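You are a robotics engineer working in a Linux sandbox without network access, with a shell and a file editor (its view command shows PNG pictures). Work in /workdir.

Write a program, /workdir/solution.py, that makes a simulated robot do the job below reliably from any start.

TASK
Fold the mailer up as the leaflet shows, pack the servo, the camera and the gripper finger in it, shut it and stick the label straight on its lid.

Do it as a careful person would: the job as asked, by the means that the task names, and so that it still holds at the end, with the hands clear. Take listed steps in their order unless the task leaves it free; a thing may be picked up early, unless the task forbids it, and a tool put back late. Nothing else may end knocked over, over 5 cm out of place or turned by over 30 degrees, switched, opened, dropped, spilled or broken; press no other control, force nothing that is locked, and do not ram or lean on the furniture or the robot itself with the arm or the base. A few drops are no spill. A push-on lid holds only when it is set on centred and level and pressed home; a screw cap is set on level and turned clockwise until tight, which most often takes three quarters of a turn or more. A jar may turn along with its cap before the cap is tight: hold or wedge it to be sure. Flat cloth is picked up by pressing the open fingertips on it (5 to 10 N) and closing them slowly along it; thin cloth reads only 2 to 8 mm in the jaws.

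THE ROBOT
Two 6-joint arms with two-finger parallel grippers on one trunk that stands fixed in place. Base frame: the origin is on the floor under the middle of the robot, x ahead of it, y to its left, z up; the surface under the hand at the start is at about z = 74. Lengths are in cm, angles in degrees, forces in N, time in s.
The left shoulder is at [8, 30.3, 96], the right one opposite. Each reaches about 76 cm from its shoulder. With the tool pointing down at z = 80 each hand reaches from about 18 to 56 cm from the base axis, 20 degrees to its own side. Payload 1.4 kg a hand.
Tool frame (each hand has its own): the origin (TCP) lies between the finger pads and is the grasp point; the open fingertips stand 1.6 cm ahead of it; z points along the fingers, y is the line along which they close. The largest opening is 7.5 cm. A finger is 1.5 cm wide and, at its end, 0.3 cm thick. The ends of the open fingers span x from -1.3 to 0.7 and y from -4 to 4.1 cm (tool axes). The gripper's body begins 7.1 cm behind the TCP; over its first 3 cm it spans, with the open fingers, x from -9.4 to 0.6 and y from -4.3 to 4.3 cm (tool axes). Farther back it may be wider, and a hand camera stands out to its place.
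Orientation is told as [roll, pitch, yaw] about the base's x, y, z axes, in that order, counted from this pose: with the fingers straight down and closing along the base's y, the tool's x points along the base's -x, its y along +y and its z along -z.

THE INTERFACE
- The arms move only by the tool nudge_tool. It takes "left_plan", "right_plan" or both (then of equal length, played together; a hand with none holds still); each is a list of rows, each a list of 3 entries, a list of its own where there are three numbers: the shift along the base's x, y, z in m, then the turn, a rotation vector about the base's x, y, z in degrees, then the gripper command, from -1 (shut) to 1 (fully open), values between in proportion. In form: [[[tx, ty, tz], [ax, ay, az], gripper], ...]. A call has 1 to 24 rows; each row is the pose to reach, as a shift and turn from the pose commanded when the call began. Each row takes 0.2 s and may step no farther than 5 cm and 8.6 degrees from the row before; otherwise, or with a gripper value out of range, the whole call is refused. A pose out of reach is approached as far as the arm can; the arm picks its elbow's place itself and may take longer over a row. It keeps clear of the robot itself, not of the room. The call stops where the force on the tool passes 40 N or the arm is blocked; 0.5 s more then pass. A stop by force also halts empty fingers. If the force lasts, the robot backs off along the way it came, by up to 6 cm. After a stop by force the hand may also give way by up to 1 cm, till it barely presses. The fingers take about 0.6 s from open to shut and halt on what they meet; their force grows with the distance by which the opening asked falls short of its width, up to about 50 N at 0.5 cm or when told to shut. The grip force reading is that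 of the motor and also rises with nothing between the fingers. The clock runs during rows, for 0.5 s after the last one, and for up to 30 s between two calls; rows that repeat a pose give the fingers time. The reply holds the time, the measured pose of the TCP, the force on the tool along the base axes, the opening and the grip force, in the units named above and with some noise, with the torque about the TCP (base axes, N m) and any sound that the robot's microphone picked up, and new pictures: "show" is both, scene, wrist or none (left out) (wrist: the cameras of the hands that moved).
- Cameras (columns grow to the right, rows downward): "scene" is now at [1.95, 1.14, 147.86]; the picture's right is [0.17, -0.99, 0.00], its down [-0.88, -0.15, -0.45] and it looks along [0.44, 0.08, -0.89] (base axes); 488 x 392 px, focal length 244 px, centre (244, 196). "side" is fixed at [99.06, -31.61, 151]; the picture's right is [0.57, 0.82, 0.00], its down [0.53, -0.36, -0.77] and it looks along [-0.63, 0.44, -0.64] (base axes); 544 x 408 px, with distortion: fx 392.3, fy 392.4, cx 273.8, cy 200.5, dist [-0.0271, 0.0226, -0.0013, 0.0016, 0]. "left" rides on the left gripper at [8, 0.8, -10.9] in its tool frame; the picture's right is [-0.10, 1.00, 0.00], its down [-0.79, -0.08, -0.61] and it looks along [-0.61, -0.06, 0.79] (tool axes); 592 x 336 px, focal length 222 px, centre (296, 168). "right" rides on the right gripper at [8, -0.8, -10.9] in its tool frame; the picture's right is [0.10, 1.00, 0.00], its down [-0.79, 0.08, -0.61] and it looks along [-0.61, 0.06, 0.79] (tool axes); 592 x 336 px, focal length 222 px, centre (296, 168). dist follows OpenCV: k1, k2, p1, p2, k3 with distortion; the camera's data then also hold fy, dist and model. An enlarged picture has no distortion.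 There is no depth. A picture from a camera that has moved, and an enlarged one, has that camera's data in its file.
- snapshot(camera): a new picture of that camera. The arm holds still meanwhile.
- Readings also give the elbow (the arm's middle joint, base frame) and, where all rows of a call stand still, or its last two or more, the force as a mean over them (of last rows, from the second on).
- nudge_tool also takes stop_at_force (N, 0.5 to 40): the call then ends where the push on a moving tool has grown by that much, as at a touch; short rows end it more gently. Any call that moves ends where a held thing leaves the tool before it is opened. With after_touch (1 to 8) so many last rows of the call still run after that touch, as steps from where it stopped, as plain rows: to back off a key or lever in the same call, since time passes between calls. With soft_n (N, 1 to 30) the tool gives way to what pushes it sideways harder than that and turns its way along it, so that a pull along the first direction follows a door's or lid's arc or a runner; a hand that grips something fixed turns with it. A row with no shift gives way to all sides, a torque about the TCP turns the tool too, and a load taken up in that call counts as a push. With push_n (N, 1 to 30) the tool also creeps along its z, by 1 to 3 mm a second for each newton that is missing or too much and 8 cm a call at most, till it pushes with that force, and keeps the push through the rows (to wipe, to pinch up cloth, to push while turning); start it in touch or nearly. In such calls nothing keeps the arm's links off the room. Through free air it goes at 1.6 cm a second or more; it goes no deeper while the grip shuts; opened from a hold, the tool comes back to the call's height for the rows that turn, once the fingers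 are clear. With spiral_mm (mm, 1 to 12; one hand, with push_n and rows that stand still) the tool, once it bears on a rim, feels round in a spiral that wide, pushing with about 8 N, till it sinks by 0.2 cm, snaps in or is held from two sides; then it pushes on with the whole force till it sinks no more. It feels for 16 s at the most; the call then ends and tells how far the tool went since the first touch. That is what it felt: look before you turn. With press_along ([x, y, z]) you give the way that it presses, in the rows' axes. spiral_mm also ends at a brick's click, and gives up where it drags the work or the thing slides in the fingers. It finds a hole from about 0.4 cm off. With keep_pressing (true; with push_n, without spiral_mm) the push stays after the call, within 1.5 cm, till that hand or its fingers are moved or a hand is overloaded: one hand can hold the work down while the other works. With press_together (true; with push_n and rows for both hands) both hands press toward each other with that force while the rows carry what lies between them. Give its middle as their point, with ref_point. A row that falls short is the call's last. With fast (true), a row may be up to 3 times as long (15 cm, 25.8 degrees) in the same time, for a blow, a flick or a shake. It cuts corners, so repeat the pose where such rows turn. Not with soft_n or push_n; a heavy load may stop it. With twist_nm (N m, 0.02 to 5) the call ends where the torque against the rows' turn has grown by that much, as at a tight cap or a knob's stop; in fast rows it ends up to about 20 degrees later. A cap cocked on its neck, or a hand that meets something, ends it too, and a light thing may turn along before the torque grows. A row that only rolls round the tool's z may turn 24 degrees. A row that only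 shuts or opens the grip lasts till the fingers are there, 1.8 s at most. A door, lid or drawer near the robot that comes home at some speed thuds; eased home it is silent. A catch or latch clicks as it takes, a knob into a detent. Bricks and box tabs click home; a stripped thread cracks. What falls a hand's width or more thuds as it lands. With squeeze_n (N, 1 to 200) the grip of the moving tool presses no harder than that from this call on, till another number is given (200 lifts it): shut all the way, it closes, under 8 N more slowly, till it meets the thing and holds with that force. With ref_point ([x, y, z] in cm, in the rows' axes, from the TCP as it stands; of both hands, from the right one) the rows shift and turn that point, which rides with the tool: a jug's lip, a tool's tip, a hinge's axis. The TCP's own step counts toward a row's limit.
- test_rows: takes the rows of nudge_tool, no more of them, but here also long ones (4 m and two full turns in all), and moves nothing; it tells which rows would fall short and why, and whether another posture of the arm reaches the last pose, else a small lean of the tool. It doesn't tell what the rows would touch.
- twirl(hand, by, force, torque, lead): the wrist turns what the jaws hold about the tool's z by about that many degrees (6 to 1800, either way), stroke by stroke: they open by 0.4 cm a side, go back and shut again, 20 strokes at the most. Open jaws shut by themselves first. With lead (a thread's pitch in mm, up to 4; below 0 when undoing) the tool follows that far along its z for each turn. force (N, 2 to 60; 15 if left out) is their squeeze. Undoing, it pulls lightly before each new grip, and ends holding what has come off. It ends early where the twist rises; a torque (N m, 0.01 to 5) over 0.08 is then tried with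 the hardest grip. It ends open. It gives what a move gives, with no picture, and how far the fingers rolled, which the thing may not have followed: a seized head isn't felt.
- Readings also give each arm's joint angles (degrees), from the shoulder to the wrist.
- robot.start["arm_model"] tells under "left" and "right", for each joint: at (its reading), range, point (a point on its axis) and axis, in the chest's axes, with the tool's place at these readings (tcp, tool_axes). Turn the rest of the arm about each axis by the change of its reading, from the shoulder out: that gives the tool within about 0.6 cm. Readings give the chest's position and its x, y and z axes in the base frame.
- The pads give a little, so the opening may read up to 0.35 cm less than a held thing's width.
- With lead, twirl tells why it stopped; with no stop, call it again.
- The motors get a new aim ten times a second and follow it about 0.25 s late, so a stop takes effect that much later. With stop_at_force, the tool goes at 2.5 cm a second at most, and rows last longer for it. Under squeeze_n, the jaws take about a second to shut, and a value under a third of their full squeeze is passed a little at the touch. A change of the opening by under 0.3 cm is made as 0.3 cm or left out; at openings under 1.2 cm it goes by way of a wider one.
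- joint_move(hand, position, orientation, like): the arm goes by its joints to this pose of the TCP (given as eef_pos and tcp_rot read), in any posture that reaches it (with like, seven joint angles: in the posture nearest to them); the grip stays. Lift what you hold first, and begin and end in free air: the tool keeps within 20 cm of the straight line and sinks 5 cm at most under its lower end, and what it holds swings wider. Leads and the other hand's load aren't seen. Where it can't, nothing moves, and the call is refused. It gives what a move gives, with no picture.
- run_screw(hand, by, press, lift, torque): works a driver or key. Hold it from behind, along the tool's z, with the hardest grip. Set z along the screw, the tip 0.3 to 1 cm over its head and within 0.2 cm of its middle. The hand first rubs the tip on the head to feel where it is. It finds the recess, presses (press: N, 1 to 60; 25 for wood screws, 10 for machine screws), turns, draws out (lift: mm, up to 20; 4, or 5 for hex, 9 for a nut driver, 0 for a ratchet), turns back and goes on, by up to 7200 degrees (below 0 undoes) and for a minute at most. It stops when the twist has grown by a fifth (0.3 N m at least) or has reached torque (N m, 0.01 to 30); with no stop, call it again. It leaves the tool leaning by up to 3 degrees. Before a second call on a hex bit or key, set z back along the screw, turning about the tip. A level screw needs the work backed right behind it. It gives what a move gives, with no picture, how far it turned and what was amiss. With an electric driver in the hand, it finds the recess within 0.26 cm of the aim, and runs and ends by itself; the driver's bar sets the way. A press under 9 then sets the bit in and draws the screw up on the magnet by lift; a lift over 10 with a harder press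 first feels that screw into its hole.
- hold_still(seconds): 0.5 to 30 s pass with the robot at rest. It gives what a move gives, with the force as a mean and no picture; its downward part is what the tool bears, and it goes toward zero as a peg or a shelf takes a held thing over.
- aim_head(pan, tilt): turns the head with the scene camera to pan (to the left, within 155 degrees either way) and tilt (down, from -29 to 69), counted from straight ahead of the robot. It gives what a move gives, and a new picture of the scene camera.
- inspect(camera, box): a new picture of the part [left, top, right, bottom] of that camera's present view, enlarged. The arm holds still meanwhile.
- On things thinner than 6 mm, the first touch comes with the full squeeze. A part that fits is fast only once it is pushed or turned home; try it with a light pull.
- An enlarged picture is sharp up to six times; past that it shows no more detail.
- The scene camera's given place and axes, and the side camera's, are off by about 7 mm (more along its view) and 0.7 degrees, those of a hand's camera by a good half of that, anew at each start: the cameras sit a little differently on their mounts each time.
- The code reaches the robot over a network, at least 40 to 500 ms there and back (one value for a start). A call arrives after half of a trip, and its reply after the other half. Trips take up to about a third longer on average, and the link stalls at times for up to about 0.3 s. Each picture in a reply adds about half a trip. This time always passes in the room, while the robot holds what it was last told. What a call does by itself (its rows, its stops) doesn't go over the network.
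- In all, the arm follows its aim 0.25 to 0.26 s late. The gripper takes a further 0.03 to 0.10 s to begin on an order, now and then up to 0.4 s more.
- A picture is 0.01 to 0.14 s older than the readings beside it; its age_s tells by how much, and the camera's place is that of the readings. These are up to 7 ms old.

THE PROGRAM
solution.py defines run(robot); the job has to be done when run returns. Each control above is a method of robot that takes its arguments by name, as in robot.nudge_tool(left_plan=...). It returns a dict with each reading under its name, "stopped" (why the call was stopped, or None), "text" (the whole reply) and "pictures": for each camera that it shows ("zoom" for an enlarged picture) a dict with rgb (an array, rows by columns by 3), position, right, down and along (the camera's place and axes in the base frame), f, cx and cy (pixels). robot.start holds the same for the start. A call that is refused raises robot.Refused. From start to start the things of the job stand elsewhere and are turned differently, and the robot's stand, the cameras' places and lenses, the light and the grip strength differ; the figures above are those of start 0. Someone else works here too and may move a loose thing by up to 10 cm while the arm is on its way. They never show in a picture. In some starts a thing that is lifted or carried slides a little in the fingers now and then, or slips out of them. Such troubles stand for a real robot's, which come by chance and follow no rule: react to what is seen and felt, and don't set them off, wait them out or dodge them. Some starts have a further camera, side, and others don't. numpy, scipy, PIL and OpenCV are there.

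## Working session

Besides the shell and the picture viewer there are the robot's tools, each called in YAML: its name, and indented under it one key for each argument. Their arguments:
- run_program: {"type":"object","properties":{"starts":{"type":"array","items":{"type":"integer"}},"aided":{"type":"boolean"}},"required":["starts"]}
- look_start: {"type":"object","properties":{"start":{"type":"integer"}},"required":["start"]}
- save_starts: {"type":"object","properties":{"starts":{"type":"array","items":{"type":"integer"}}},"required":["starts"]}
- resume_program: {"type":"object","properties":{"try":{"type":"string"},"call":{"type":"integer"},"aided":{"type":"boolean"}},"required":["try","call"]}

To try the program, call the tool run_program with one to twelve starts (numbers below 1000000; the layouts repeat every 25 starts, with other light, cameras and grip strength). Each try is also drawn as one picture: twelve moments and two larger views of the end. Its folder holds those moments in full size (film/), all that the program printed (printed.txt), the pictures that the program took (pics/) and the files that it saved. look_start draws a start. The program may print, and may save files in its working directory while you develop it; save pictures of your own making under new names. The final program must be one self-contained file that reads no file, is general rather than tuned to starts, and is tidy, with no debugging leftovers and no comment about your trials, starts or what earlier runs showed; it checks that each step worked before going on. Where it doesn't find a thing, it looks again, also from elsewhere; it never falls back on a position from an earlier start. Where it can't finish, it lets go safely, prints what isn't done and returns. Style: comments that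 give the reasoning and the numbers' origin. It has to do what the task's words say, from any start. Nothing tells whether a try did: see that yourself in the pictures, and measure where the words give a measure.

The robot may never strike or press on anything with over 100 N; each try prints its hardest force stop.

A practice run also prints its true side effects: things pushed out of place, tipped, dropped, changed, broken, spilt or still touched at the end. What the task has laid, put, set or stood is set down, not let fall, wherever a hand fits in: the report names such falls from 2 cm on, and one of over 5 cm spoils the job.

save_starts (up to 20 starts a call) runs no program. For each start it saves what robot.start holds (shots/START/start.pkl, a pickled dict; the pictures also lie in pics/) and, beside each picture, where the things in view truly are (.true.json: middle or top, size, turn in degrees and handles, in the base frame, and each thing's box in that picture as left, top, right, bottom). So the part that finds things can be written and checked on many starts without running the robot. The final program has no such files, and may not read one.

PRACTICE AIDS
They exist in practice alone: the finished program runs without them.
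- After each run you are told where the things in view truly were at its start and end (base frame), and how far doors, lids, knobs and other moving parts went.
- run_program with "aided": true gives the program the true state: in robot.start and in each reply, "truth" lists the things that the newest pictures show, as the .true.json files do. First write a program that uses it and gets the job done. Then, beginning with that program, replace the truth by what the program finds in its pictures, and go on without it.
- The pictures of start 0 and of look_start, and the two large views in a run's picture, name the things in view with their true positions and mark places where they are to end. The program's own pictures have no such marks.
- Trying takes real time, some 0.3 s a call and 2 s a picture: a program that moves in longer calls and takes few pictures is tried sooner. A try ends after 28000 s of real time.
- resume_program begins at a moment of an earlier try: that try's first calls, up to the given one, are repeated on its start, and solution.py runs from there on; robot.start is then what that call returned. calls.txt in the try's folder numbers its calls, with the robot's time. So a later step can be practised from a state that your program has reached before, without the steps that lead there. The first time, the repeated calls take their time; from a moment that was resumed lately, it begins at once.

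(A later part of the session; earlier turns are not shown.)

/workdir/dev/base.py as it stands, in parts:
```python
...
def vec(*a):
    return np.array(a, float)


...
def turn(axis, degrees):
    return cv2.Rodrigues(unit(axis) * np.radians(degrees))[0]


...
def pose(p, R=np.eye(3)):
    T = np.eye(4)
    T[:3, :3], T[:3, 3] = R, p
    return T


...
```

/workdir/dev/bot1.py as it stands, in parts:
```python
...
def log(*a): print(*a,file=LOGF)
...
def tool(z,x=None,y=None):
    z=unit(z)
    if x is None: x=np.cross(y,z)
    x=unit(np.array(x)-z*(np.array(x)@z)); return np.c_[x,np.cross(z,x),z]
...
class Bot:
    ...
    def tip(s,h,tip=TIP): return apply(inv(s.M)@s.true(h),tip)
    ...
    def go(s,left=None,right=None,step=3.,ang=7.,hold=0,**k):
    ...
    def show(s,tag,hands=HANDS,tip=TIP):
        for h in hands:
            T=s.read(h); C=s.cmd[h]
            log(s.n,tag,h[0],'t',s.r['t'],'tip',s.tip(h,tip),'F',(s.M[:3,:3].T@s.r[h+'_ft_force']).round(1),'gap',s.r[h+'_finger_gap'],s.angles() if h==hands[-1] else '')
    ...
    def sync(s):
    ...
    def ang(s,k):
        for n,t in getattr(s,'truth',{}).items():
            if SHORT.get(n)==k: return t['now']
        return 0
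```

```bash
cd /workdir; ls; ls dev runs; cat dev/base.py; cat dev/bot1.py; cat dev/e4.py; cat dev/last.sh; cat dev/dry.py
```

```text
dev
pics
runs
shots
solution.py
start0
dev:
a1.py
a2.py
base.py
bot0.py
bot1.py
cal9.pkl
dry.py
e1.py
e2.py
e3.py
e4.py
fit0.py
kin.py
last.sh
leaf.png
ls_truth.py
sheet_a.png
sheet_b.png
t.png
vis.py

runs:
003_start15
004_start9
005_start9
006_start9
007_start9
008_start9
009_start9
010_start9
import numpy as np
import cv2
from scipy.spatial.transform import Rotation
from scipy.optimize import least_squares

HANDS = ('left', 'right')
DOWN = np.diag([-1.0, 1.0, -1.0])


def vec(*a):
    return np.array(a, float)


def unit(v):
    v = np.asarray(v, float)
    return v / np.linalg.norm(v)


def turn(axis, degrees):
    return cv2.Rodrigues(unit(axis) * np.radians(degrees))[0]


def rotvec(R):
    return np.degrees(Rotation.from_matrix(R).as_rotvec())


def from_rotvec(v):
    return cv2.Rodrigues(np.radians(np.asarray(v, float)))[0]


def from_rpy(rpy):
    return Rotation.from_euler('xyz', rpy, degrees=True).as_matrix() @ DOWN


def to_rpy(R):
    return Rotation.from_matrix(R @ DOWN).as_euler('xyz', degrees=True)


def pose(p, R=np.eye(3)):
    T = np.eye(4)
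    T[:3, :3], T[:3, 3] = R, p
    return T


def inv(T):
    return pose(-T[:3, :3].T @ T[:3, 3], T[:3, :3].T)


def apply(T, p):
    return np.asarray(p, float) @ T[:3, :3].T + T[:3, 3]


def between(A, B, s):
    return pose(A[:3, 3] + s * (B[:3, 3] - A[:3, 3]),
                from_rotvec(s * rotvec(B[:3, :3] @ A[:3, :3].T)) @ A[:3, :3])


class Chain:
    """The six turning joints of one arm, from robot.start['arm_model']."""

    def __init__(self, model, chest):
        use = [0, 1, 3, 4, 5, 6]
        self.at = np.array(model['at'])[use]
        self.range = np.array(model['range'])[use]
        self.point = np.array(model['point'])[use] + chest
        self.axis = np.array([unit(model['axis'][i]) for i in use])
        u, _, vt = np.linalg.svd(np.array(model['tool_axes']).T)
        self.tool = pose(np.array(model['tcp']) + chest, u @ vt)

    def forward(self, q):
        T = np.eye(4)
        points, axes = np.empty((6, 3)), np.empty((6, 3))
        for i in range(6):
            points[i], axes[i] = apply(T, self.point[i]), T[:3, :3] @ self.axis[i]
            R = cv2.Rodrigues(self.axis[i] * np.radians(q[i] - self.at[i]))[0]
            T = T @ pose(self.point[i] - R @ self.point[i], R)
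        return T @ self.tool, points, axes

    def solve(self, T, q, rounds=40):
        q = np.array(q, float)
        for _ in range(rounds):
            now, points, axes = self.forward(q)
            e = np.r_[T[:3, 3] - now[:3, 3], 15 * cv2.Rodrigues(T[:3, :3] @ now[:3, :3].T)[0].ravel()]
            if np.linalg.norm(e) < 0.005:
                break
            J = np.c_[np.cross(axes, now[:3, 3] - points), 15 * axes].T
            step = np.degrees(np.linalg.solve(J.T @ J + 0.5 * np.eye(6), J.T @ e))
            q = np.clip(q + step * min(1, 25 / np.abs(step).max()), *self.range.T)
        return q, np.linalg.norm(e)
import json,pickle,sys
np.set_printoptions(suppress=True,linewidth=220,precision=2)
LOGF=open('log.txt','w',buffering=1)
def log(*a): print(*a,file=LOGF)
def sv(name,p): cv2.imwrite(name+'.png',p['rgb'][:,:,::-1])
SHORT={'mailer front wall':'F','mailer back wall':'B','mailer lid':'lid','mailer tuck flap':'tuck'}
for sd in ('left','right'):
    for a,b_ in (('front ear','fe'),('back ear','be'),('outer wall','o'),('wall top','t'),('inner wall','i'),('lid wing','w')): SHORT[f'mailer {sd} {a}']=sd[0].upper()+b_
def tool(z,x=None,y=None):
    z=unit(z)
    if x is None: x=np.cross(y,z)
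    x=unit(np.array(x)-z*(np.array(x)@z)); return np.c_[x,np.cross(z,x),z]
TIP=vec(0.05,0,1.6)
KP=vec(80,80,80,10,10,10)
class Bot:
    def __init__(s,robot,st,offs,state=None):
        s.robot=robot; s.r=robot.start
        s.ch={h:Chain(st['arm_model'][h],np.array(st['chest position'])) for h in HANDS}
        s.cams=dict(st['pictures']); s.offs=offs
        s.cmd={h:s.read(h) for h in HANDS}
        s.grip={h:float(np.clip(s.r[h+'_finger_gap']/3.75-1,-1,1)) for h in HANDS}
        s.n=0; s.k=0; s.states={}
        if state: s.cmd,s.grip,s.n,s.M=state
    def read(s,h): return pose(s.r[h+'_eef_pos'],from_rpy(s.r[h+'_tcp_rot']))
    def q(s,h): return np.array(s.r[h+'_joint angles'])[[0,1,3,4,5,6]]
    def to_true(s,h,T):
        q,e=s.ch[h].solve(T,s.q(h)); return s.ch[h].forward(q+s.offs[h])[0]@inv(s.ch[h].forward(q)[0])@T
    def to_read(s,h,T,F=None):
        q,e=s.ch[h].solve(T,s.q(h))
        if e>0.1: raise RuntimeError(f'unreachable {h} {apply(inv(s.M)@T,TIP)} {q} {e:.2f}')
        now,pts,ax=s.ch[h].forward(q); dq=0
        if F is not None:
            dq=np.degrees(np.cross(ax,apply(T,TIP)-pts)/100@(s.M[:3,:3]@np.array(F,float))/KP)
        return s.ch[h].forward(q-s.offs[h]+dq)[0]@inv(now)@T
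    def true(s,h): return s.to_true(h,s.read(h))
    def at(s,p,R,tip=TIP):
        return s.M@pose(np.array(p,float)-R@tip,R)
    def tip(s,h,tip=TIP): return apply(inv(s.M)@s.true(h),tip)
    def call(s,name,**k):
        r=getattr(s.robot,name)(**k); s.n+=1
        if 'left_eef_pos' in r: s.r=r
        s.truth={t['name']:t for t in r.get('truth',[])}
        s.last=r
        extra=[l for l in r['text'].split('\n') if not l.startswith(('t:','left_','right_','chest','head','left joints allow','right joints allow','truth','taken')) and 'times; it has' not in l and 'Enlarged' not in l]
        if extra: log('   #',s.n,extra)
        return r
    def save(s):
        s.states[s.n]=(dict(s.cmd),dict(s.grip),s.n,s.M); pickle.dump(s.states,open('states.pkl','wb'))
    def go(s,left=None,right=None,step=3.,ang=7.,hold=0,**k):
        paths={h:p for h,p in (('left',left),('right',right)) if p is not None}
        for h,p in paths.items():
            if not isinstance(p,list): p=[p]
            p=[w if isinstance(w,tuple) else (w,None) for w in p]
            paths[h]=[(None if w[0] is None else s.to_read(h,w[0],*w[2:]),w[1]) for w in p]
        n=max(len(p) for p in paths.values())
        rows={h:[] for h in paths}; last={h:s.cmd[h] for h in paths}; g=dict(s.grip)
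        for i in range(n):
            tgt={h:p[min(i,len(p)-1)] for h,p in paths.items()}
            tgt={h:(last[h] if T is None else T,gg) for h,(T,gg) in tgt.items()}
            m=1
            for h,(T,gg) in tgt.items():
                m=max(m,int(np.ceil(np.linalg.norm(T[:3,3]-last[h][:3,3])/step)),int(np.ceil(np.linalg.norm(rotvec(T[:3,:3]@last[h][:3,:3].T))/ang)))
            for h,(T,gg) in tgt.items():
                if gg is not None: g[h]=gg
                rows[h]+=[(between(last[h],T,(j+1)/m),g[h]) for j in range(m)]
                last[h]=T
        for h in rows: rows[h]+=[rows[h][-1]]*hold
        N=len(next(iter(rows.values())))
        for a in range(0,N,24):
            plans={h+'_plan':[[((T[:3,3]-s.cmd[h][:3,3])/100).tolist(),rotvec(T[:3,:3]@s.cmd[h][:3,:3].T).tolist(),float(gg)] for T,gg in rows[h][a:a+24]] for h in rows}
            r=s.call('nudge_tool',**plans,**k)
            for h in rows: s.cmd[h],s.grip[h]=rows[h][a:a+24][-1]
            if r['stopped'] or 'out of reach' in r['text']:
                log('   stopped',r['stopped'])
                for h in rows: s.cmd[h]=s.read(h)
                s.save(); raise RuntimeError('stopped')
        s.save()
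        return r
    def angles(s,r=None):
        t={t['name']:t for t in (r or s.last).get('truth',[])}
        out=' '.join(f"{SHORT[k]}={t[k]['now']:g}" for k in SHORT if k in t and abs(t[k]['now'])>0.4)
        if 'mailer' in t: out+=f" M={t['mailer']['centre']},{t['mailer']['yaw']},{t['mailer']['tilt']}"
        return out
    def show(s,tag,hands=HANDS,tip=TIP):
        for h in hands:
            T=s.read(h); C=s.cmd[h]
            log(s.n,tag,h[0],'t',s.r['t'],'tip',s.tip(h,tip),'F',(s.M[:3,:3].T@s.r[h+'_ft_force']).round(1),'gap',s.r[h+'_finger_gap'],s.angles() if h==hands[-1] else '')
    def zoom(s,cam,p,size,name=None):
        P=s.cams[cam]
        d=apply(s.M,p)-P['position']; z=d@P['along']
        u=P['cx']+P['f']*(d@P['right'])/z; v=P['cy']+P['f']*(d@P['down'])/z; w=size/2*P['f']/z
        H,W=P['rgb'].shape[:2]; hh=w*H/W
        u=np.clip(u,w,W-w); v=np.clip(v,hh,H-hh)
        r=s.call('inspect',camera=cam,box=[int(u-w),int(v-hh),int(u+w),int(v+hh)])
        s.k+=1; sv(f'z{s.k:02d}_{s.n}_{name or cam}',r['pictures']['zoom']); log(s.n,'pic',s.k,name,s.angles()); s.save()
        return r['pictures']['zoom']
    def sync(s):
        if 'mailer' in getattr(s,'truth',{}):
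            t=s.truth['mailer']; c=np.array(t['centre']); yaw=t['yaw']; num=den=0
            for k,w in s.truth.items():
                if 'pivot' in w and k.endswith('outer wall'):
                    p=turn([0,0,1],-yaw)@(w['pivot']-c); num+=p[1]*p[0]; den+=p[0]**2
                if 'pivot' in w and k.endswith(('inner wall','wall top')) and abs(w['pivot'][2]-74.15)<0.2:
                    p=turn([0,0,1],-yaw)@(w['pivot']-c); num+=p[1]*p[0]; den+=p[0]**2
            if den: yaw+=np.clip(np.degrees(num/den),-.5,.5)
            s.M=pose([c[0],c[1],74.],turn([0,0,1],yaw))
    def ang(s,k):
        for n,t in getattr(s,'truth',{}).items():
            if SHORT.get(n)==k: return t['now']
        return 0
OFFS={'left':vec(0.82,-0.67,1.67,-2.29,1.29,0.36),'right':vec(-0.67,0.52,-0.3,0.51,-0.91,-4.87)}
def run(robot):
    b=Bot(robot,robot.start,OFFS); b.M=pose([41.5,-2.2,74.0],turn([0,0,1],-100.2))
    RL=tool([0.7,-0.1,-1],x=[-1,0,0]); tl=vec(0.6,0,1.6)
    al,gap,f=25,3,3
    a=np.radians(al); RR=tool([0,np.sin(a),-np.cos(a)],x=[1,0,0]); g=gap/3.75-1
    sg=-np.sign(RR[1,1]); tip=vec(0.05,sg*gap/2,1.6)
    at=lambda v,z:b.at([5,v,z],RR,tip)
    b.go(left=(b.at([-3,4,8],RL,tl),-1),right=(at(-14.3,10),g))
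    b.go(left=b.at([-3,4,1.5],RL,tl),right=at(-14.3,1.8))
    b.go(left=(b.at([-3,4,0.3],RL,tl),-1,[0,0,-14]),right=(at(-14.3,0),g,[0,0,-2]),step=0.35); b.show('press',tip=tip)
    b.go(right=(at(-12.9,0),g,[0,f,-2]),step=0.35); b.show('push',['right'],tip)
    for an in (10,20,30):
        t=np.radians(an); b.go(right=(at(-6.15-6.75*np.cos(t),6.75*np.sin(t)),g,[0,f*(1 if an<25 else 0.5),0]),step=0.3); b.show(f'arc{an}',['right'],tip)
    b.go(right=(at(-10.5,3),g),step=0.5); b.show('under',['right'],tip)
    b.go(right=(at(-9.5,2.5),g),step=0.5); b.show('under',['right'],tip)
    b.call('snapshot',camera='right'); sv('z00',b.last['pictures']['right'])
    b.go(right=(at(-12,1),g),step=0.5); b.show('back',['right'],tip)
    for an in (60,90,110,130):
        ts=np.radians(np.arange(30,an+1,10))
        b.go(right=[at(-6.15-4.5*np.cos(t),4.5*np.sin(t)) for t in ts],step=1); b.show(f'arc{an}',['right'],tip)
        if an==110: b.zoom('scene',[3,-4,2],40)
        b.go(right=[at(-6.15-4.5*np.cos(t),4.5*np.sin(t)) for t in ts[::-1]]+[at(-11,1)],step=1); b.show(f'back{an}',['right'],tip)
        b.call('hold_still',seconds=2); b.show('2s',['right'],tip)
    b.call('hold_still',seconds=10); b.zoom('scene',[3,-4,2],40)
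#!/bin/bash
# usage: last.sh [cols] [scale]
d=$(ls -d /workdir/runs/* | tail -1); echo $d; date; cut -c1-230 $d/log.txt
cd /workdir/dev; python3 -c "
from vis import *
import glob,os
f=sorted(glob.glob('$d/z*.png'))
if f: sheet(f,${1:-4},'t.png',${2:-0.8},[os.path.basename(x)[:-4] for x in f])"
import sys,pickle,os,runpy,numpy as np
sys.path.insert(0,'/workdir/dev')
from base import *
class Fake:
    class Refused(Exception): pass
    def __init__(s,n):
        s.start=pickle.load(open(f'/workdir/shots/{n}/start.pkl','rb')); s.r=dict(s.start); s.r['text']=''
        s.ch={h:Chain(s.start['arm_model'][h],np.array(s.start['chest position'])) for h in HANDS}
        s.T={h:pose(s.r[h+'_eef_pos'],from_rpy(s.r[h+'_tcp_rot'])) for h in HANDS}
        s.q={h:np.array(s.r[h+'_joint angles'])[[0,1,3,4,5,6]] for h in HANDS}
    def nudge_tool(s,left_plan=None,right_plan=None,**k):
        s.r=dict(s.r)
        for h,pl in (('left',left_plan),('right',right_plan)):
            if pl is None: continue
            T0=s.T[h]
            for i,(d,a,g) in enumerate(pl):
                T=pose(T0[:3,3]+100*np.array(d),from_rotvec(a)@T0[:3,:3]); q,e=s.ch[h].solve(T,s.q[h])
                if e>0.1: print('ROW SHORT',h,i,T[:3,3].round(1),q.round(0),e)
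                s.T[h],s.q[h]=T,q
            s.r[h+'_eef_pos']=T[:3,3].tolist(); s.r[h+'_tcp_rot']=to_rpy(T[:3,:3]).tolist(); s.r[h+'_joint angles']=np.insert(q,2,0).tolist(); s.r[h+'_finger_gap']=3.75*(g+1)
        s.r['t']+=0.5+0.2*len(left_plan or right_plan)
        return s.r
    def __getattr__(s,n):
        def f(**k):
            r=dict(s.r); r['pictures']=dict(s.start['pictures'],zoom=s.start['pictures']['scene']); return r
        return f
os.makedirs('/tmp/dry',exist_ok=True); os.chdir('/tmp/dry')
R=Fake(int(sys.argv[1])); runpy.run_path('/workdir/solution.py')['run'](R); print('dry ok',R.r['t'])
```

View /workdir/start0/pics/000_scene.png

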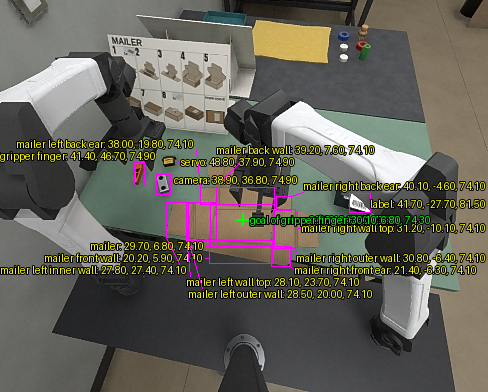

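View /workdir/start0/pics/000_side.png

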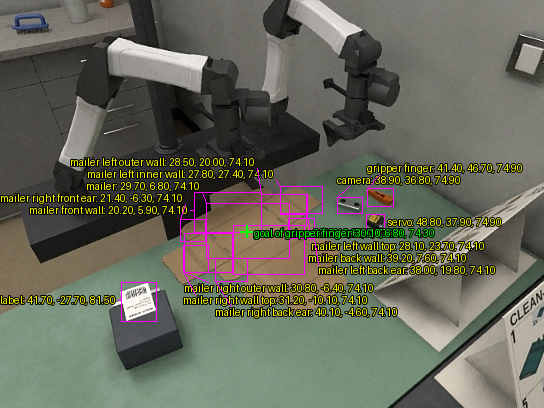

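```bash
cd /workdir; bash dev/last.sh 3 1.0; ls runs/010_start9 runs/010_start9/film; cat dev/vis.py; cat dev/fit0.py
```

```text
/workdir/runs/010_start9
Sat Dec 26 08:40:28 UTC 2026
3 press l t 10.0 tip [-3.42  4.64  0.03] F [-1.8 -2.5 13.5] gap 0.0 
3 press r t 10.0 tip [  4.95 -14.48   0.27] F [-0.4 -0.4  4.5] gap 2.99  M=[41.5, -2.2, 74.1],-100.0,0
4 push r t 12.3 tip [  5.16 -13.04   0.27] F [ 2.2 -3.1  3.6] gap 3.01  M=[41.5, -2.2, 74.1],-100.0,0
5 arc10 r t 14.2 tip [  4.98 -12.06   1.26] F [-1.   0.3 -1.2] gap 3.0  M=[41.5, -2.2, 74.1],-100.0,0
6 arc20 r t 15.6 tip [  4.86 -11.62   2.18] F [1.3 0.3 0.2] gap 3.0  M=[41.5, -2.2, 74.1],-100.0,0
7 arc30 r t 16.9 tip [  5.18 -11.34   3.19] F [-1.  -0.1 -1.9] gap 3.0  M=[41.5, -2.2, 74.1],-100.0,0
8 under r t 18.2 tip [  5.19 -10.56   3.13] F [ 0.2 -0.5  1.2] gap 3.0  M=[41.5, -2.2, 74.1],-100.0,0
9 under r t 19.5 tip [ 5.28 -9.59  2.63] F [ 1.5 -0.6  0.1] gap 3.0  M=[41.5, -2.2, 74.1],-100.0,0
11 back r t 21.6 tip [  4.75 -11.74   1.51] F [-0.1 -0.2  1.4] gap 3.0  M=[41.5, -2.2, 74.1],-100.0,0
12 arc60 r t 23.5 tip [ 5.36 -8.53  3.43] F [-0.7  0.3 -0.9] gap 3.0  M=[41.5, -2.2, 74.1],-100.0,0
13 back60 r t 25.4 tip [  4.84 -10.81   1.39] F [ 0.3 -0.   1.7] gap 3.0  M=[41.5, -2.2, 74.1],-100.0,0
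14 2s r t 28.0 tip [  4.84 -10.82   1.39] F [-0.2  0.3  0.5] gap 3.0  M=[41.5, -2.2, 74.1],-100.0,0
15 arc90 r t 30.3 tip [ 5.16 -6.28  4.27] F [ 1.8 -0.5  0. ] gap 3.0  M=[41.5, -2.2, 74.1],-100.0,0
16 back90 r t 32.8 tip [  4.86 -10.98   1.21] F [-0.6 -0.5  1.1] gap 3.0  M=[41.5, -2.2, 74.1],-100.0,0
17 2s r t 35.5 tip [  4.87 -10.99   1.21] F [ 0.4 -0.   0.1] gap 3.0  M=[41.5, -2.2, 74.1],-100.0,0
18 arc110 r t 38.1 tip [ 5.23 -4.7   4.43] F [ 1.3 -0.5  0.8] gap 3.0  M=[41.5, -2.2, 74.1],-100.0,0
19 pic 1 None  M=[41.5, -2.2, 74.1],-100.0,0
20 back110 r t 41.3 tip [  4.71 -10.83   1.43] F [ 0.3 -0.6  0.8] gap 3.0  M=[41.5, -2.2, 74.1],-100.0,0
21 2s r t 44.0 tip [  4.72 -10.83   1.42] F [-0.7 -0.3  0.1] gap 3.0  M=[41.5, -2.2, 74.1],-100.0,0
22 arc130 r t 47.1 tip [ 5.2  -3.55  3.66] F [ 1.9 -1.6  0.3] gap 3.0  M=[41.5, -2.2, 74.1],-100.0,0
23 back130 r t 50.4 tip [  4.81 -10.88   1.23] F [-0.9  0.4  0.5] gap 3.0  M=[41.5, -2.2, 74.1],-100.0,0
24 2s r t 53.0 tip [  4.83 -10.9    1.2 ] F [ 0.6 -0.4  0.1] gap 3.0  M=[41.5, -2.2, 74.1],-100.0,0
26 pic 2 None  M=[41.5, -2.2, 74.1],-100.0,0
runs/010_start9:
calls.txt
film
film.png
log.txt
pics
printed.txt
solution.py
states.pkl
z00.png
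z01_19_scene.png
z02_26_scene.png

runs/010_start9/film:
00_0s.png
01_10s.png
02_16s.png
03_22s.png
04_28s.png
05_35s.png
06_35s.png
07_41s.png
08_47s.png
09_53s.png
10_64s.png
11_64s.png
from base import *
def cam_T(P): return pose(P['position'],np.c_[P['right'],P['down'],P['along']])
def proj(P,X,T=None):
    T=cam_T(P) if T is None else T
    c=(np.asarray(X,float)-T[:3,3])@T[:3,:3]
    return c[...,:2]/c[...,2:]*P['f']+[P['cx'],P['cy']]
def sheet(ims,cols,name,scale=1.,labels=None):
    ims=[cv2.imread(i) if isinstance(i,str) else i for i in ims]
    h,w=ims[0].shape[:2]; h=int(h*scale); w=int(w*scale)
    ims=[cv2.resize(i,(w,h),interpolation=cv2.INTER_AREA if scale<1 else cv2.INTER_CUBIC) for i in ims]
    for k,i in enumerate(ims): cv2.putText(i,str(labels[k] if labels else k),(4,16),0,0.5,(0,255,255),1)
    while len(ims)%cols: ims.append(np.zeros_like(ims[0]))
    cv2.imwrite(name,np.vstack([np.hstack(ims[r:r+cols]) for r in range(0,len(ims),cols)]))
def rect(P,T,ra,rb,S=30,a=0,b=1,off=0,grid=2,gamma=0.7,cT=None):
    A,B=np.meshgrid(np.arange(ra[0],ra[1],1/S),np.arange(rb[1],rb[0],-1/S))
    X=np.zeros(A.shape+(3,)); X[...,a]=A; X[...,b]=B; X[...,3-a-b]=off
    uv=proj(P,apply(T,X),cT).astype(np.float32)
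    im=cv2.remap(P['rgb'][:,:,::-1],uv[...,0]-.5,uv[...,1]-.5,cv2.INTER_CUBIC)
    im=(255*(im/255.)**gamma).astype(np.uint8)
    if grid:
        for x in range(int(ra[0]),int(ra[1])+1):
            if x%grid==0:
                c=int(round((x-ra[0])*S)); im[:,min(c,im.shape[1]-1)]=im[:,min(c,im.shape[1]-1)]*0.75; cv2.putText(im,str(x),(c+2,12),0,0.4,(0,0,255),1)
        for y in range(int(rb[0]),int(rb[1])+1):
            if y%grid==0:
                c=int(round((rb[1]-y)*S)); im[min(c,im.shape[0]-1)]=im[min(c,im.shape[0]-1)]*0.75; cv2.putText(im,str(y),(2,c-2),0,0.4,(0,0,255),1)
    return im
from vis import *
from scipy.ndimage import map_coordinates
HALF=[(0,31.05),(6.0,31.05),(7.1,30.75),(7.92,29.93),(8.22,28.8),(8.22,24.89),(8.72,24.89),(8.72,24.2),(14.6,22.15),(14.6,18.2),(13.6,16.6),(12.4,15.05),(11.3,14.15),(10,13.45),(8.8,13.2),(8.72,12.95),(9.55,12.95),(9.55,12.75),(12.75,12.5),(15.28,11.15),(15.28,6.85),(14.9,6.4),(16.72,6.28),(16.72,5.9),(24.0,5.55),(24.0,4.4),(24.25,4.2),(24.25,2.2),(24,2.0),(24,-2.0),(24.25,-2.2),(24.25,-4.2),(24,-4.4),(24.0,-5.55),(16.72,-5.9),(16.72,-6.28),(14.9,-6.4),(15.28,-6.85),(15.28,-11.2),(12.75,-12.55),(9.55,-12.8),(9.55,-12.97),(1.1,-12.97),(0.78,-12.2),(0,-11.87)]
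OUT=np.array(HALF+[(-u,v) for u,v in HALF[-2:0:-1]])
def samples(poly,step=0.5,trim=0.25):
    P=[];N=[]
    for a,b in zip(poly,np.roll(poly,-1,0)):
        L=np.linalg.norm(b-a)
        if L<0.9: continue
        d=(b-a)/L
        for s in np.linspace(trim,L-trim,max(1,int(L/step))):
            P.append(a+s*d);N.append([-d[1],d[0]])
    return np.array(P),np.array(N)
SP,SN=samples(OUT)
def chroma(rgb):
    f=cv2.GaussianBlur(rgb.astype(np.float32),(0,0),0.6)
    return (f[...,0]-f[...,1])/(f.sum(2)+30), f.mean(2)
def edges(P,C,M,reach,ch):
    # C: camera pose, M: mailer pose (z at table)
    cm=apply(inv(M),C[:3,3])
    z=np.where(((cm[:2]-SP)*SN).sum(1)>0,0.0,0.28)
    X=apply(M,np.c_[SP,z]); X2=apply(M,np.c_[SP+0.05*np.c_[SN[:,1],-SN[:,0]],z]); X3=apply(M,np.c_[SP+0.05*SN,z])
    dep=(X-C[:3,3])@C[:3,2]
    uv=proj(P,X,C); t=proj(P,X2,C)-uv; n=np.c_[-t[:,1],t[:,0]]; n/=np.linalg.norm(n,axis=1)[:,None]
    n*=np.sign(((proj(P,X3,C)-uv)*n).sum(1))[:,None]
    s=np.arange(-reach-3,reach+3.01,0.5)
    pts=uv[:,None]+s[None,:,None]*n[:,None]
    c=map_coordinates(ch[0],[pts[...,1]-.5,pts[...,0]-.5],order=1,cval=np.nan)
    br=map_coordinates(ch[1],[pts[...,1]-.5,pts[...,0]-.5],order=1,cval=np.nan)
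    hi,lo=0.06,-0.07
    res=[]
    for i in range(len(X)):
        if dep[i]<3: continue
        ci=c[i]; inner=ci[:-12]; outer=ci[12:]
        good=(inner>0.03)&(outer<-0.035)&(br[i][12:]>45)&(br[i][:-12]>30)
        if not good.any(): continue
        k=np.where(good)[0]; k=k[np.argmin(np.abs(s[k+6]))]
        a,b=k,k
        while a>0 and good[a-1]: a-=1
        while b<len(good)-1 and good[b+1]: b+=1
        k=(a+b)//2
        seg=ci[k:k+13]; w=np.clip((seg-seg[-1])/(seg[0]-seg[-1]),0,1)
        pos=s[k]+0.5*(w.sum()-0.5)
        res.append((i,pos))
    if not res: return None
    i=np.array([r[0] for r in res]); pos=np.array([r[1] for r in res])
    return np.c_[SP,z][i],uv[i]+pos[:,None]*n[i],n[i]
def dT(x): return pose(x[:3],from_rotvec(x[3:]))
def fit_cam(P,M,C0=None,reaches=(30,14,6,3)):
    C0=cam_T(P) if C0 is None else C0; ch=chroma(P['rgb']); x=np.zeros(6)
    for reach in reaches:
        X,uv,n=edges(P,C0@dT(x),M,reach,ch); Xw=apply(M,X)
        f=lambda x:np.r_[((proj(P,Xw,C0@dT(x))-uv)*n).sum(1),x[:3]*0.2,x[3:]*0.05]
        x=least_squares(f,x,loss='cauchy',f_scale=max(0.5,reach/5)).x
    r=f(x)[:-6]
    return C0@dT(x),len(r),np.median(np.abs(r)),(X,uv,n,r)
```

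View /workdir/dev/t.png

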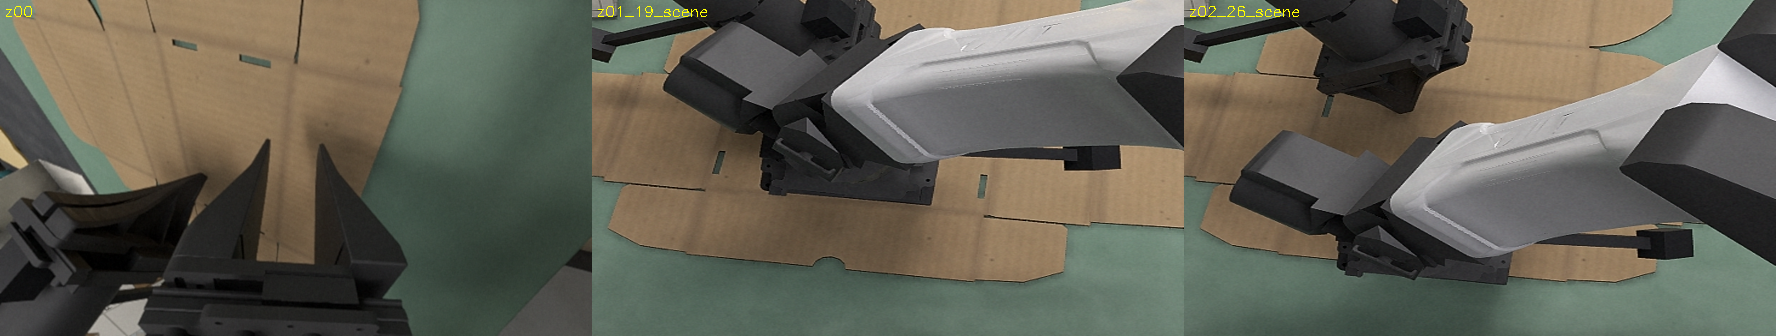

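View /workdir/dev/leaf.png

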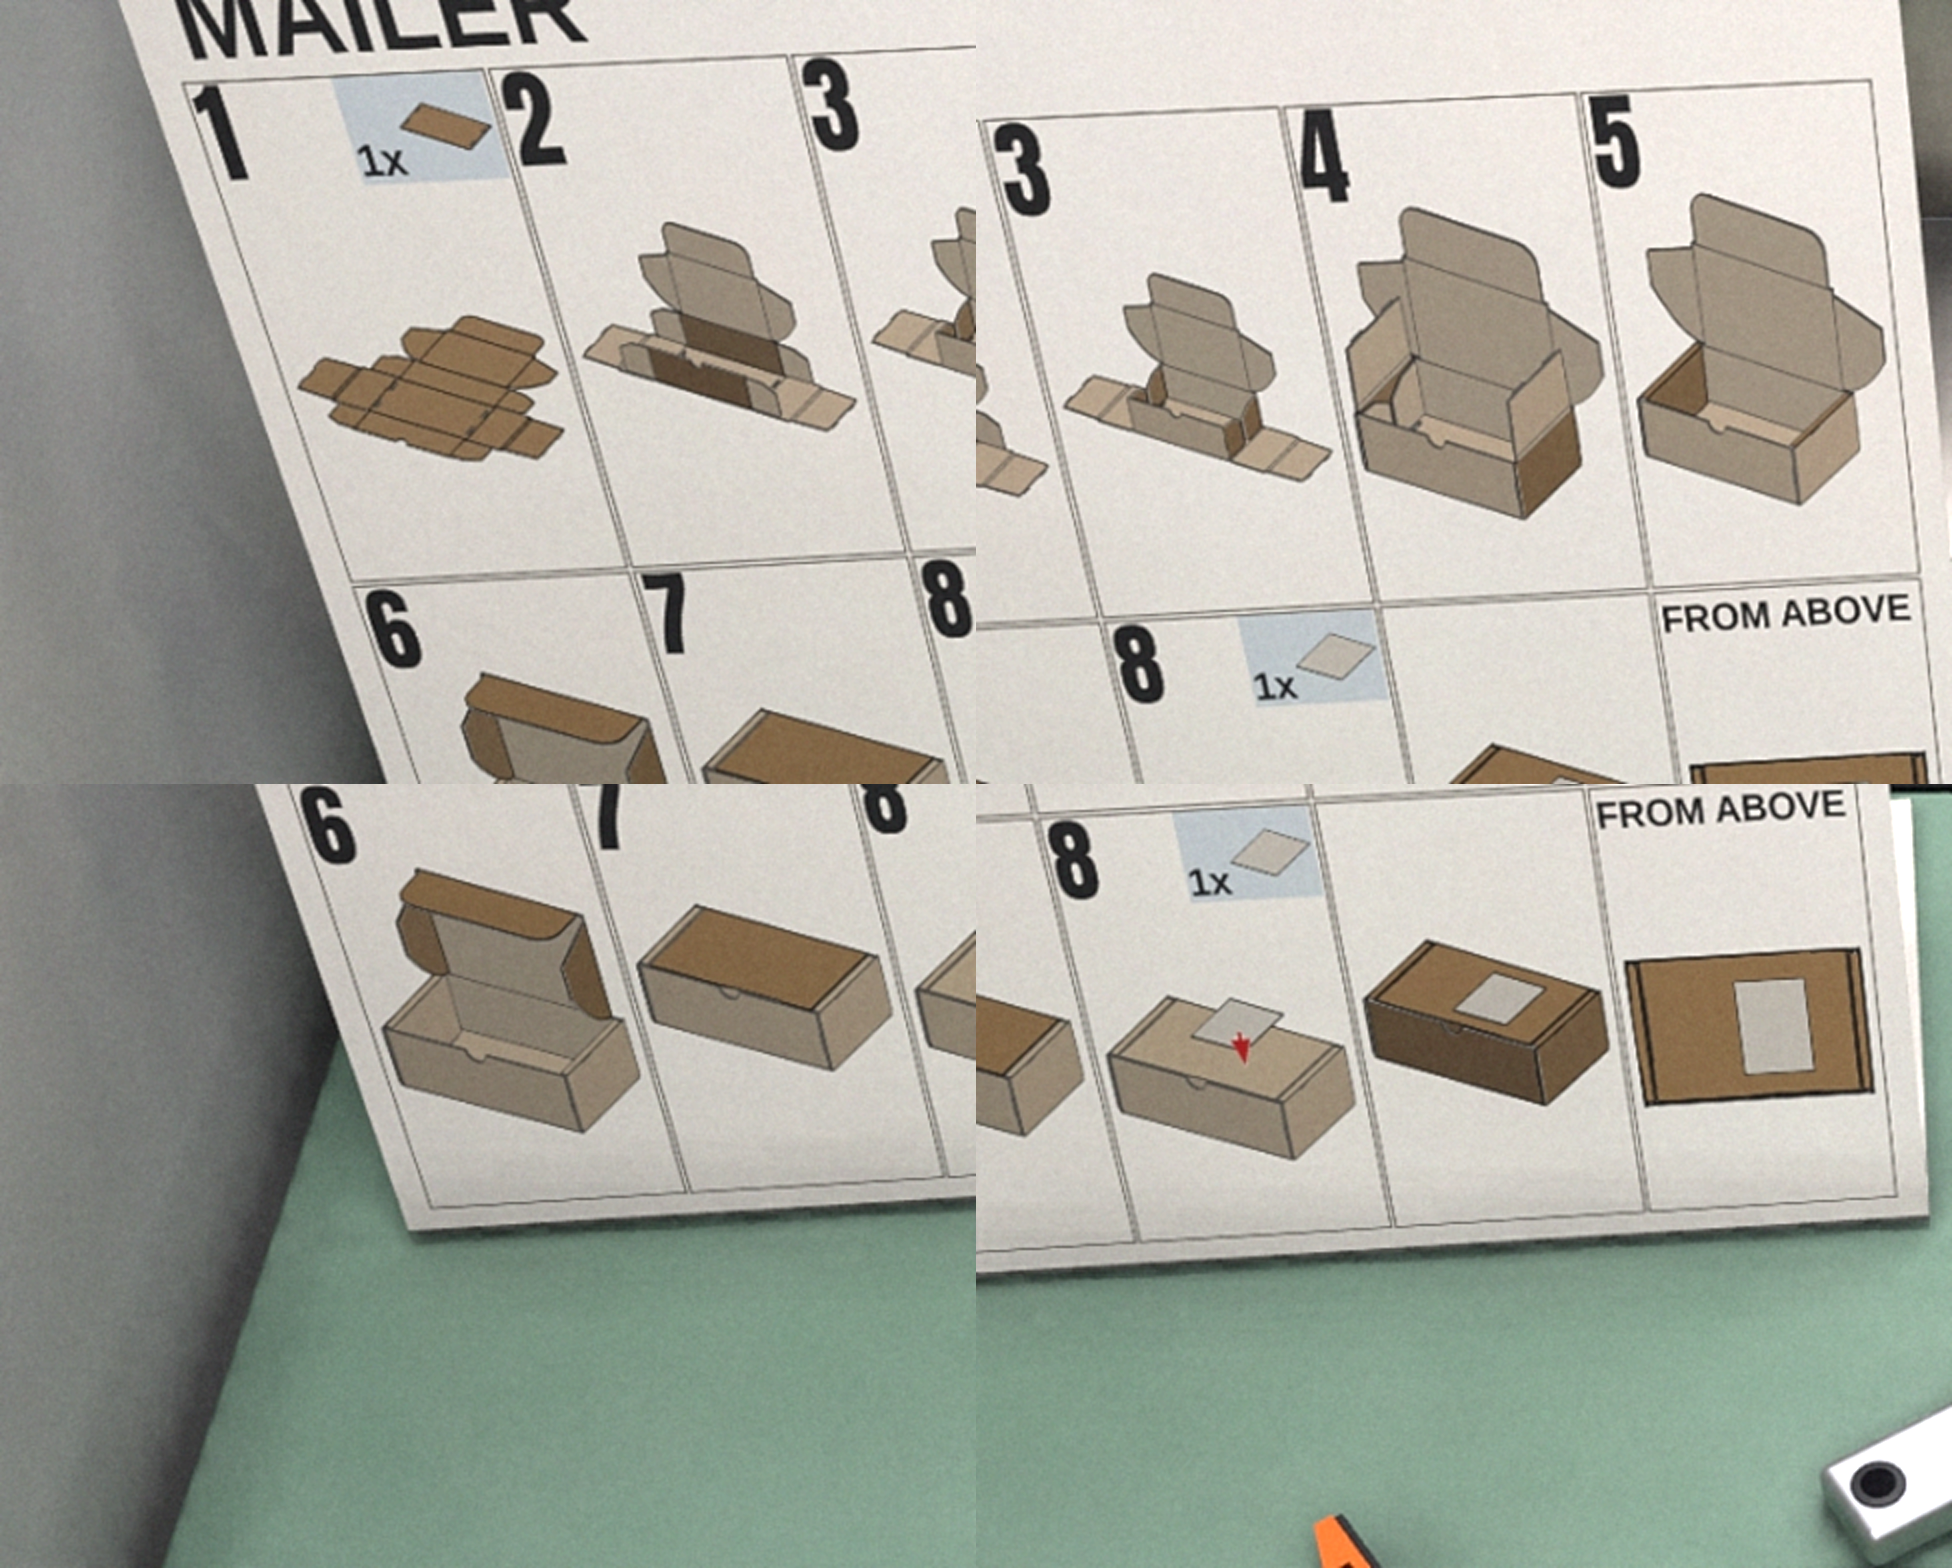

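```bash
cd /workdir/dev; cat > e5.py <<'EOF'
OFFS={'left':vec(0.82,-0.67,1.67,-2.29,1.29,0.36),'right':vec(-0.67,0.52,-0.3,0.51,-0.91,-4.87)}
def run(robot):
    b=Bot(robot,robot.start,OFFS); b.M=pose([41.5,-2.2,74.0],turn([0,0,1],-100.2))
    RL=tool([0.6,-0.0,-1],x=[-1,0,0]); tl=vec(0.6,0,1.6)
    gap=3; g=gap/3.75-1
    first=True
    for al,f in ((20,7),(8,7),(32,7),(20,4.5)):
        a=np.radians(al); RR=tool([0,np.sin(a),-np.cos(a)],x=[1,0,0])
        sg=-np.sign(RR[1,1]); tip=vec(0.05,sg*gap/2,1.6)
        at=lambda v,z:b.at([3,v,z],RR,tip)
        if first:
            b.go(left=(b.at([1,5,8],RL,tl),-1),right=(at(-14.3,10),g))
            b.go(left=b.at([1,5,1.5],RL,tl),right=at(-14.3,1.8))
            b.go(left=(b.at([1,5,0.3],RL,tl),-1,[0,0,-18]),step=0.35); first=False
        else:
            b.go(right=at(-14.3,2.5)); b.go(right=at(-14.3,1.8))
        log('==',al,f); b.sync()
        b.go(right=(at(-14.3,0),g,[0,0,-2]),step=0.35); b.show('press',['right'],tip=tip)
        b.go(right=(at(-12.95,0),g,[0,f,-2]),step=0.35); b.show('push',['right'],tip)
        for z in (0,0.3,0.6,0.9,1.2,1.6):
            b.go(right=(at(-12.95,z),g,[0,f,0]),step=0.3); b.show(f'z{z}',['right'],tip)
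            if b.tip('right',tip)[1]>-12.2 and b.ang('F')<3: break
        b.go(right=at(-14.3,2.5)); b.show('off',['right'],tip)
EOF
cat base.py bot1.py e5.py > ../solution.py; python3 dry.py 9
```

```text
dry ok 44.19999999999999
```

run_program:
  starts: [9]
  aided: true

```text
start 9: the program crashed; ended at 38 s after 23 calls; force stops 0; side effects: spares box is still touched; spares box front is still touched; picture: runs/011_start9/film.png
truly, at the start (base frame, cm): mailer middle [41.5, -2.2, 74.1], turned -100.0 degrees; servo middle [28.5, 40.4, 74.9], turned 28.0 degrees; mailer inside top [41.9, -2.3, 74.3], turned -100.0 degrees; camera middle [27.8, 25.1, 74.9], turned 112.0 degrees; gripper finger middle [45.3, 44.8, 74.9], turned 16.0 degrees; label middle [33.0, -38.2, 81.5], turned -105.0 degrees; mailer left front ear middle [34.4, 11.6, 74.1], turned to -0.0 degrees (shut 90.0, open 0.0); label feeder middle [37.1, -39.3, 77.7], turned -105.0 degrees; mailer left inner wall middle [45.2, 18.1, 74.1], turned to 0.0 degrees (shut 90.0, open 0.0); mailer left wall top middle [44.5, 14.5, 74.1], turned to 0.0 degrees (shut 90.0, open 0.0); mailer left outer wall middle [43.9, 10.8, 74.1], turned to 0.0 degrees (shut 90.0, open 0.0); mailer front wall middle [32.1, -0.5, 74.1], turned to 0.0 degrees (shut 90.0, open 0.0); mailer left back ear middle [53.0, 8.2, 74.1], turned to 0.0 degrees (shut 90.0, open 0.0); mailer right inner wall middle [37.8, -22.5, 74.1], turned to 0.0 degrees (shut 90.0, open 0.0); mailer right wall top middle [38.5, -18.9, 74.1], turned to 0.0 degrees (shut 90.0, open 0.0); mailer back wall middle [50.9, -3.9, 74.1], turned to -0.0 degrees (shut 90.0, open 0.0)
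truly, at the end (base frame, cm): mailer middle [41.9, -2.4, 74.1], turned -99.0 degrees; servo middle [28.5, 40.4, 74.9], turned 28.0 degrees; mailer inside top [42.3, -2.4, 74.3], turned -99.0 degrees; camera middle [27.8, 25.1, 74.9], turned 112.0 degrees; gripper finger middle [45.3, 44.8, 74.9], turned 16.0 degrees; label middle [33.0, -38.2, 81.5], turned -105.0 degrees; mailer front wall middle [32.5, -0.9, 74.2], turned to 1.6 degrees (shut 90.0, open 0.0); mailer back wall middle [51.3, -3.9, 74.1], turned to 0.0 degrees (shut 90.0, open 0.0); mailer right front ear middle [30.7, -13.0, 74.2], turned to 0.0 degrees (shut 90.0, open 0.0); mailer left back ear middle [53.1, 8.3, 74.2], turned to 0.0 degrees (shut 90.0, open 0.0); mailer left outer wall middle [44.0, 10.7, 74.2], turned to 0.4 degrees (shut 90.0, open 0.0); mailer right back ear middle [49.3, -15.9, 74.2], turned to 0.0 degrees (shut 90.0, open 0.0); mailer right outer wall middle [39.8, -15.4, 74.2], turned to 0.0 degrees (shut 90.0, open 0.0); mailer lid middle [60.6, -5.3, 74.2], turned to 0.0 degrees (shut 90.0, open 0.0); mailer left front ear middle [34.5, 11.2, 74.2], turned to 0.0 degrees (shut 90.0, open 0.0); mailer left wall top middle [44.6, 14.4, 74.2], turned to -0.0 degrees (shut 90.0, open 0.0)
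truly, parts that move: mailer left front ear turns from 90 (shut) to 0 (open) degrees: -0 at the start, -0 to -0 on the way, 0 at the end; mailer left inner wall turns from 90 (shut) to 0 (open) degrees: 0 at the start, 0 to 0 on the way, 0 at the end; mailer left wall top turns from 90 (shut) to 0 (open) degrees: 0 at the start, 0 to 0 on the way, -0 at the end; mailer left outer wall turns from 90 (shut) to 0 (open) degrees: 0 at the start, 0 to 0.4 on the way, 0.4 at the end; mailer front wall turns from 90 (shut) to 0 (open) degrees: 0 at the start, 0 to 4.9 on the way, 1.6 at the end; mailer left back ear turns from 90 (shut) to 0 (open) degrees: 0 at the start, 0 to 0 on the way, 0 at the end; mailer right inner wall turns from 90 (shut) to 0 (open) degrees: 0 at the start, 0 to 0 on the way, 0 at the end; mailer right wall top turns from 90 (shut) to 0 (open) degrees: 0 at the start, 0 to 0 on the way, 0 at the end
Traceback (most recent call last):
  File "solution.py", line 220, in run
    b.go(right=(at(-12.95,z),g,[0,f,0]),step=0.3); b.show(f'z{z}',['right'],tip)
    ~~~~^^^^^^^^^^^^^^^^^^^^^^^^^^^^^^^^^^^^^^^^^
  File "solution.py", line 165, in go
    s.save(); raise RuntimeError('stopped')
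              ^^^^^^^^^^^^^^^^^^^^^^^^^^^^^
RuntimeError: stopped
```

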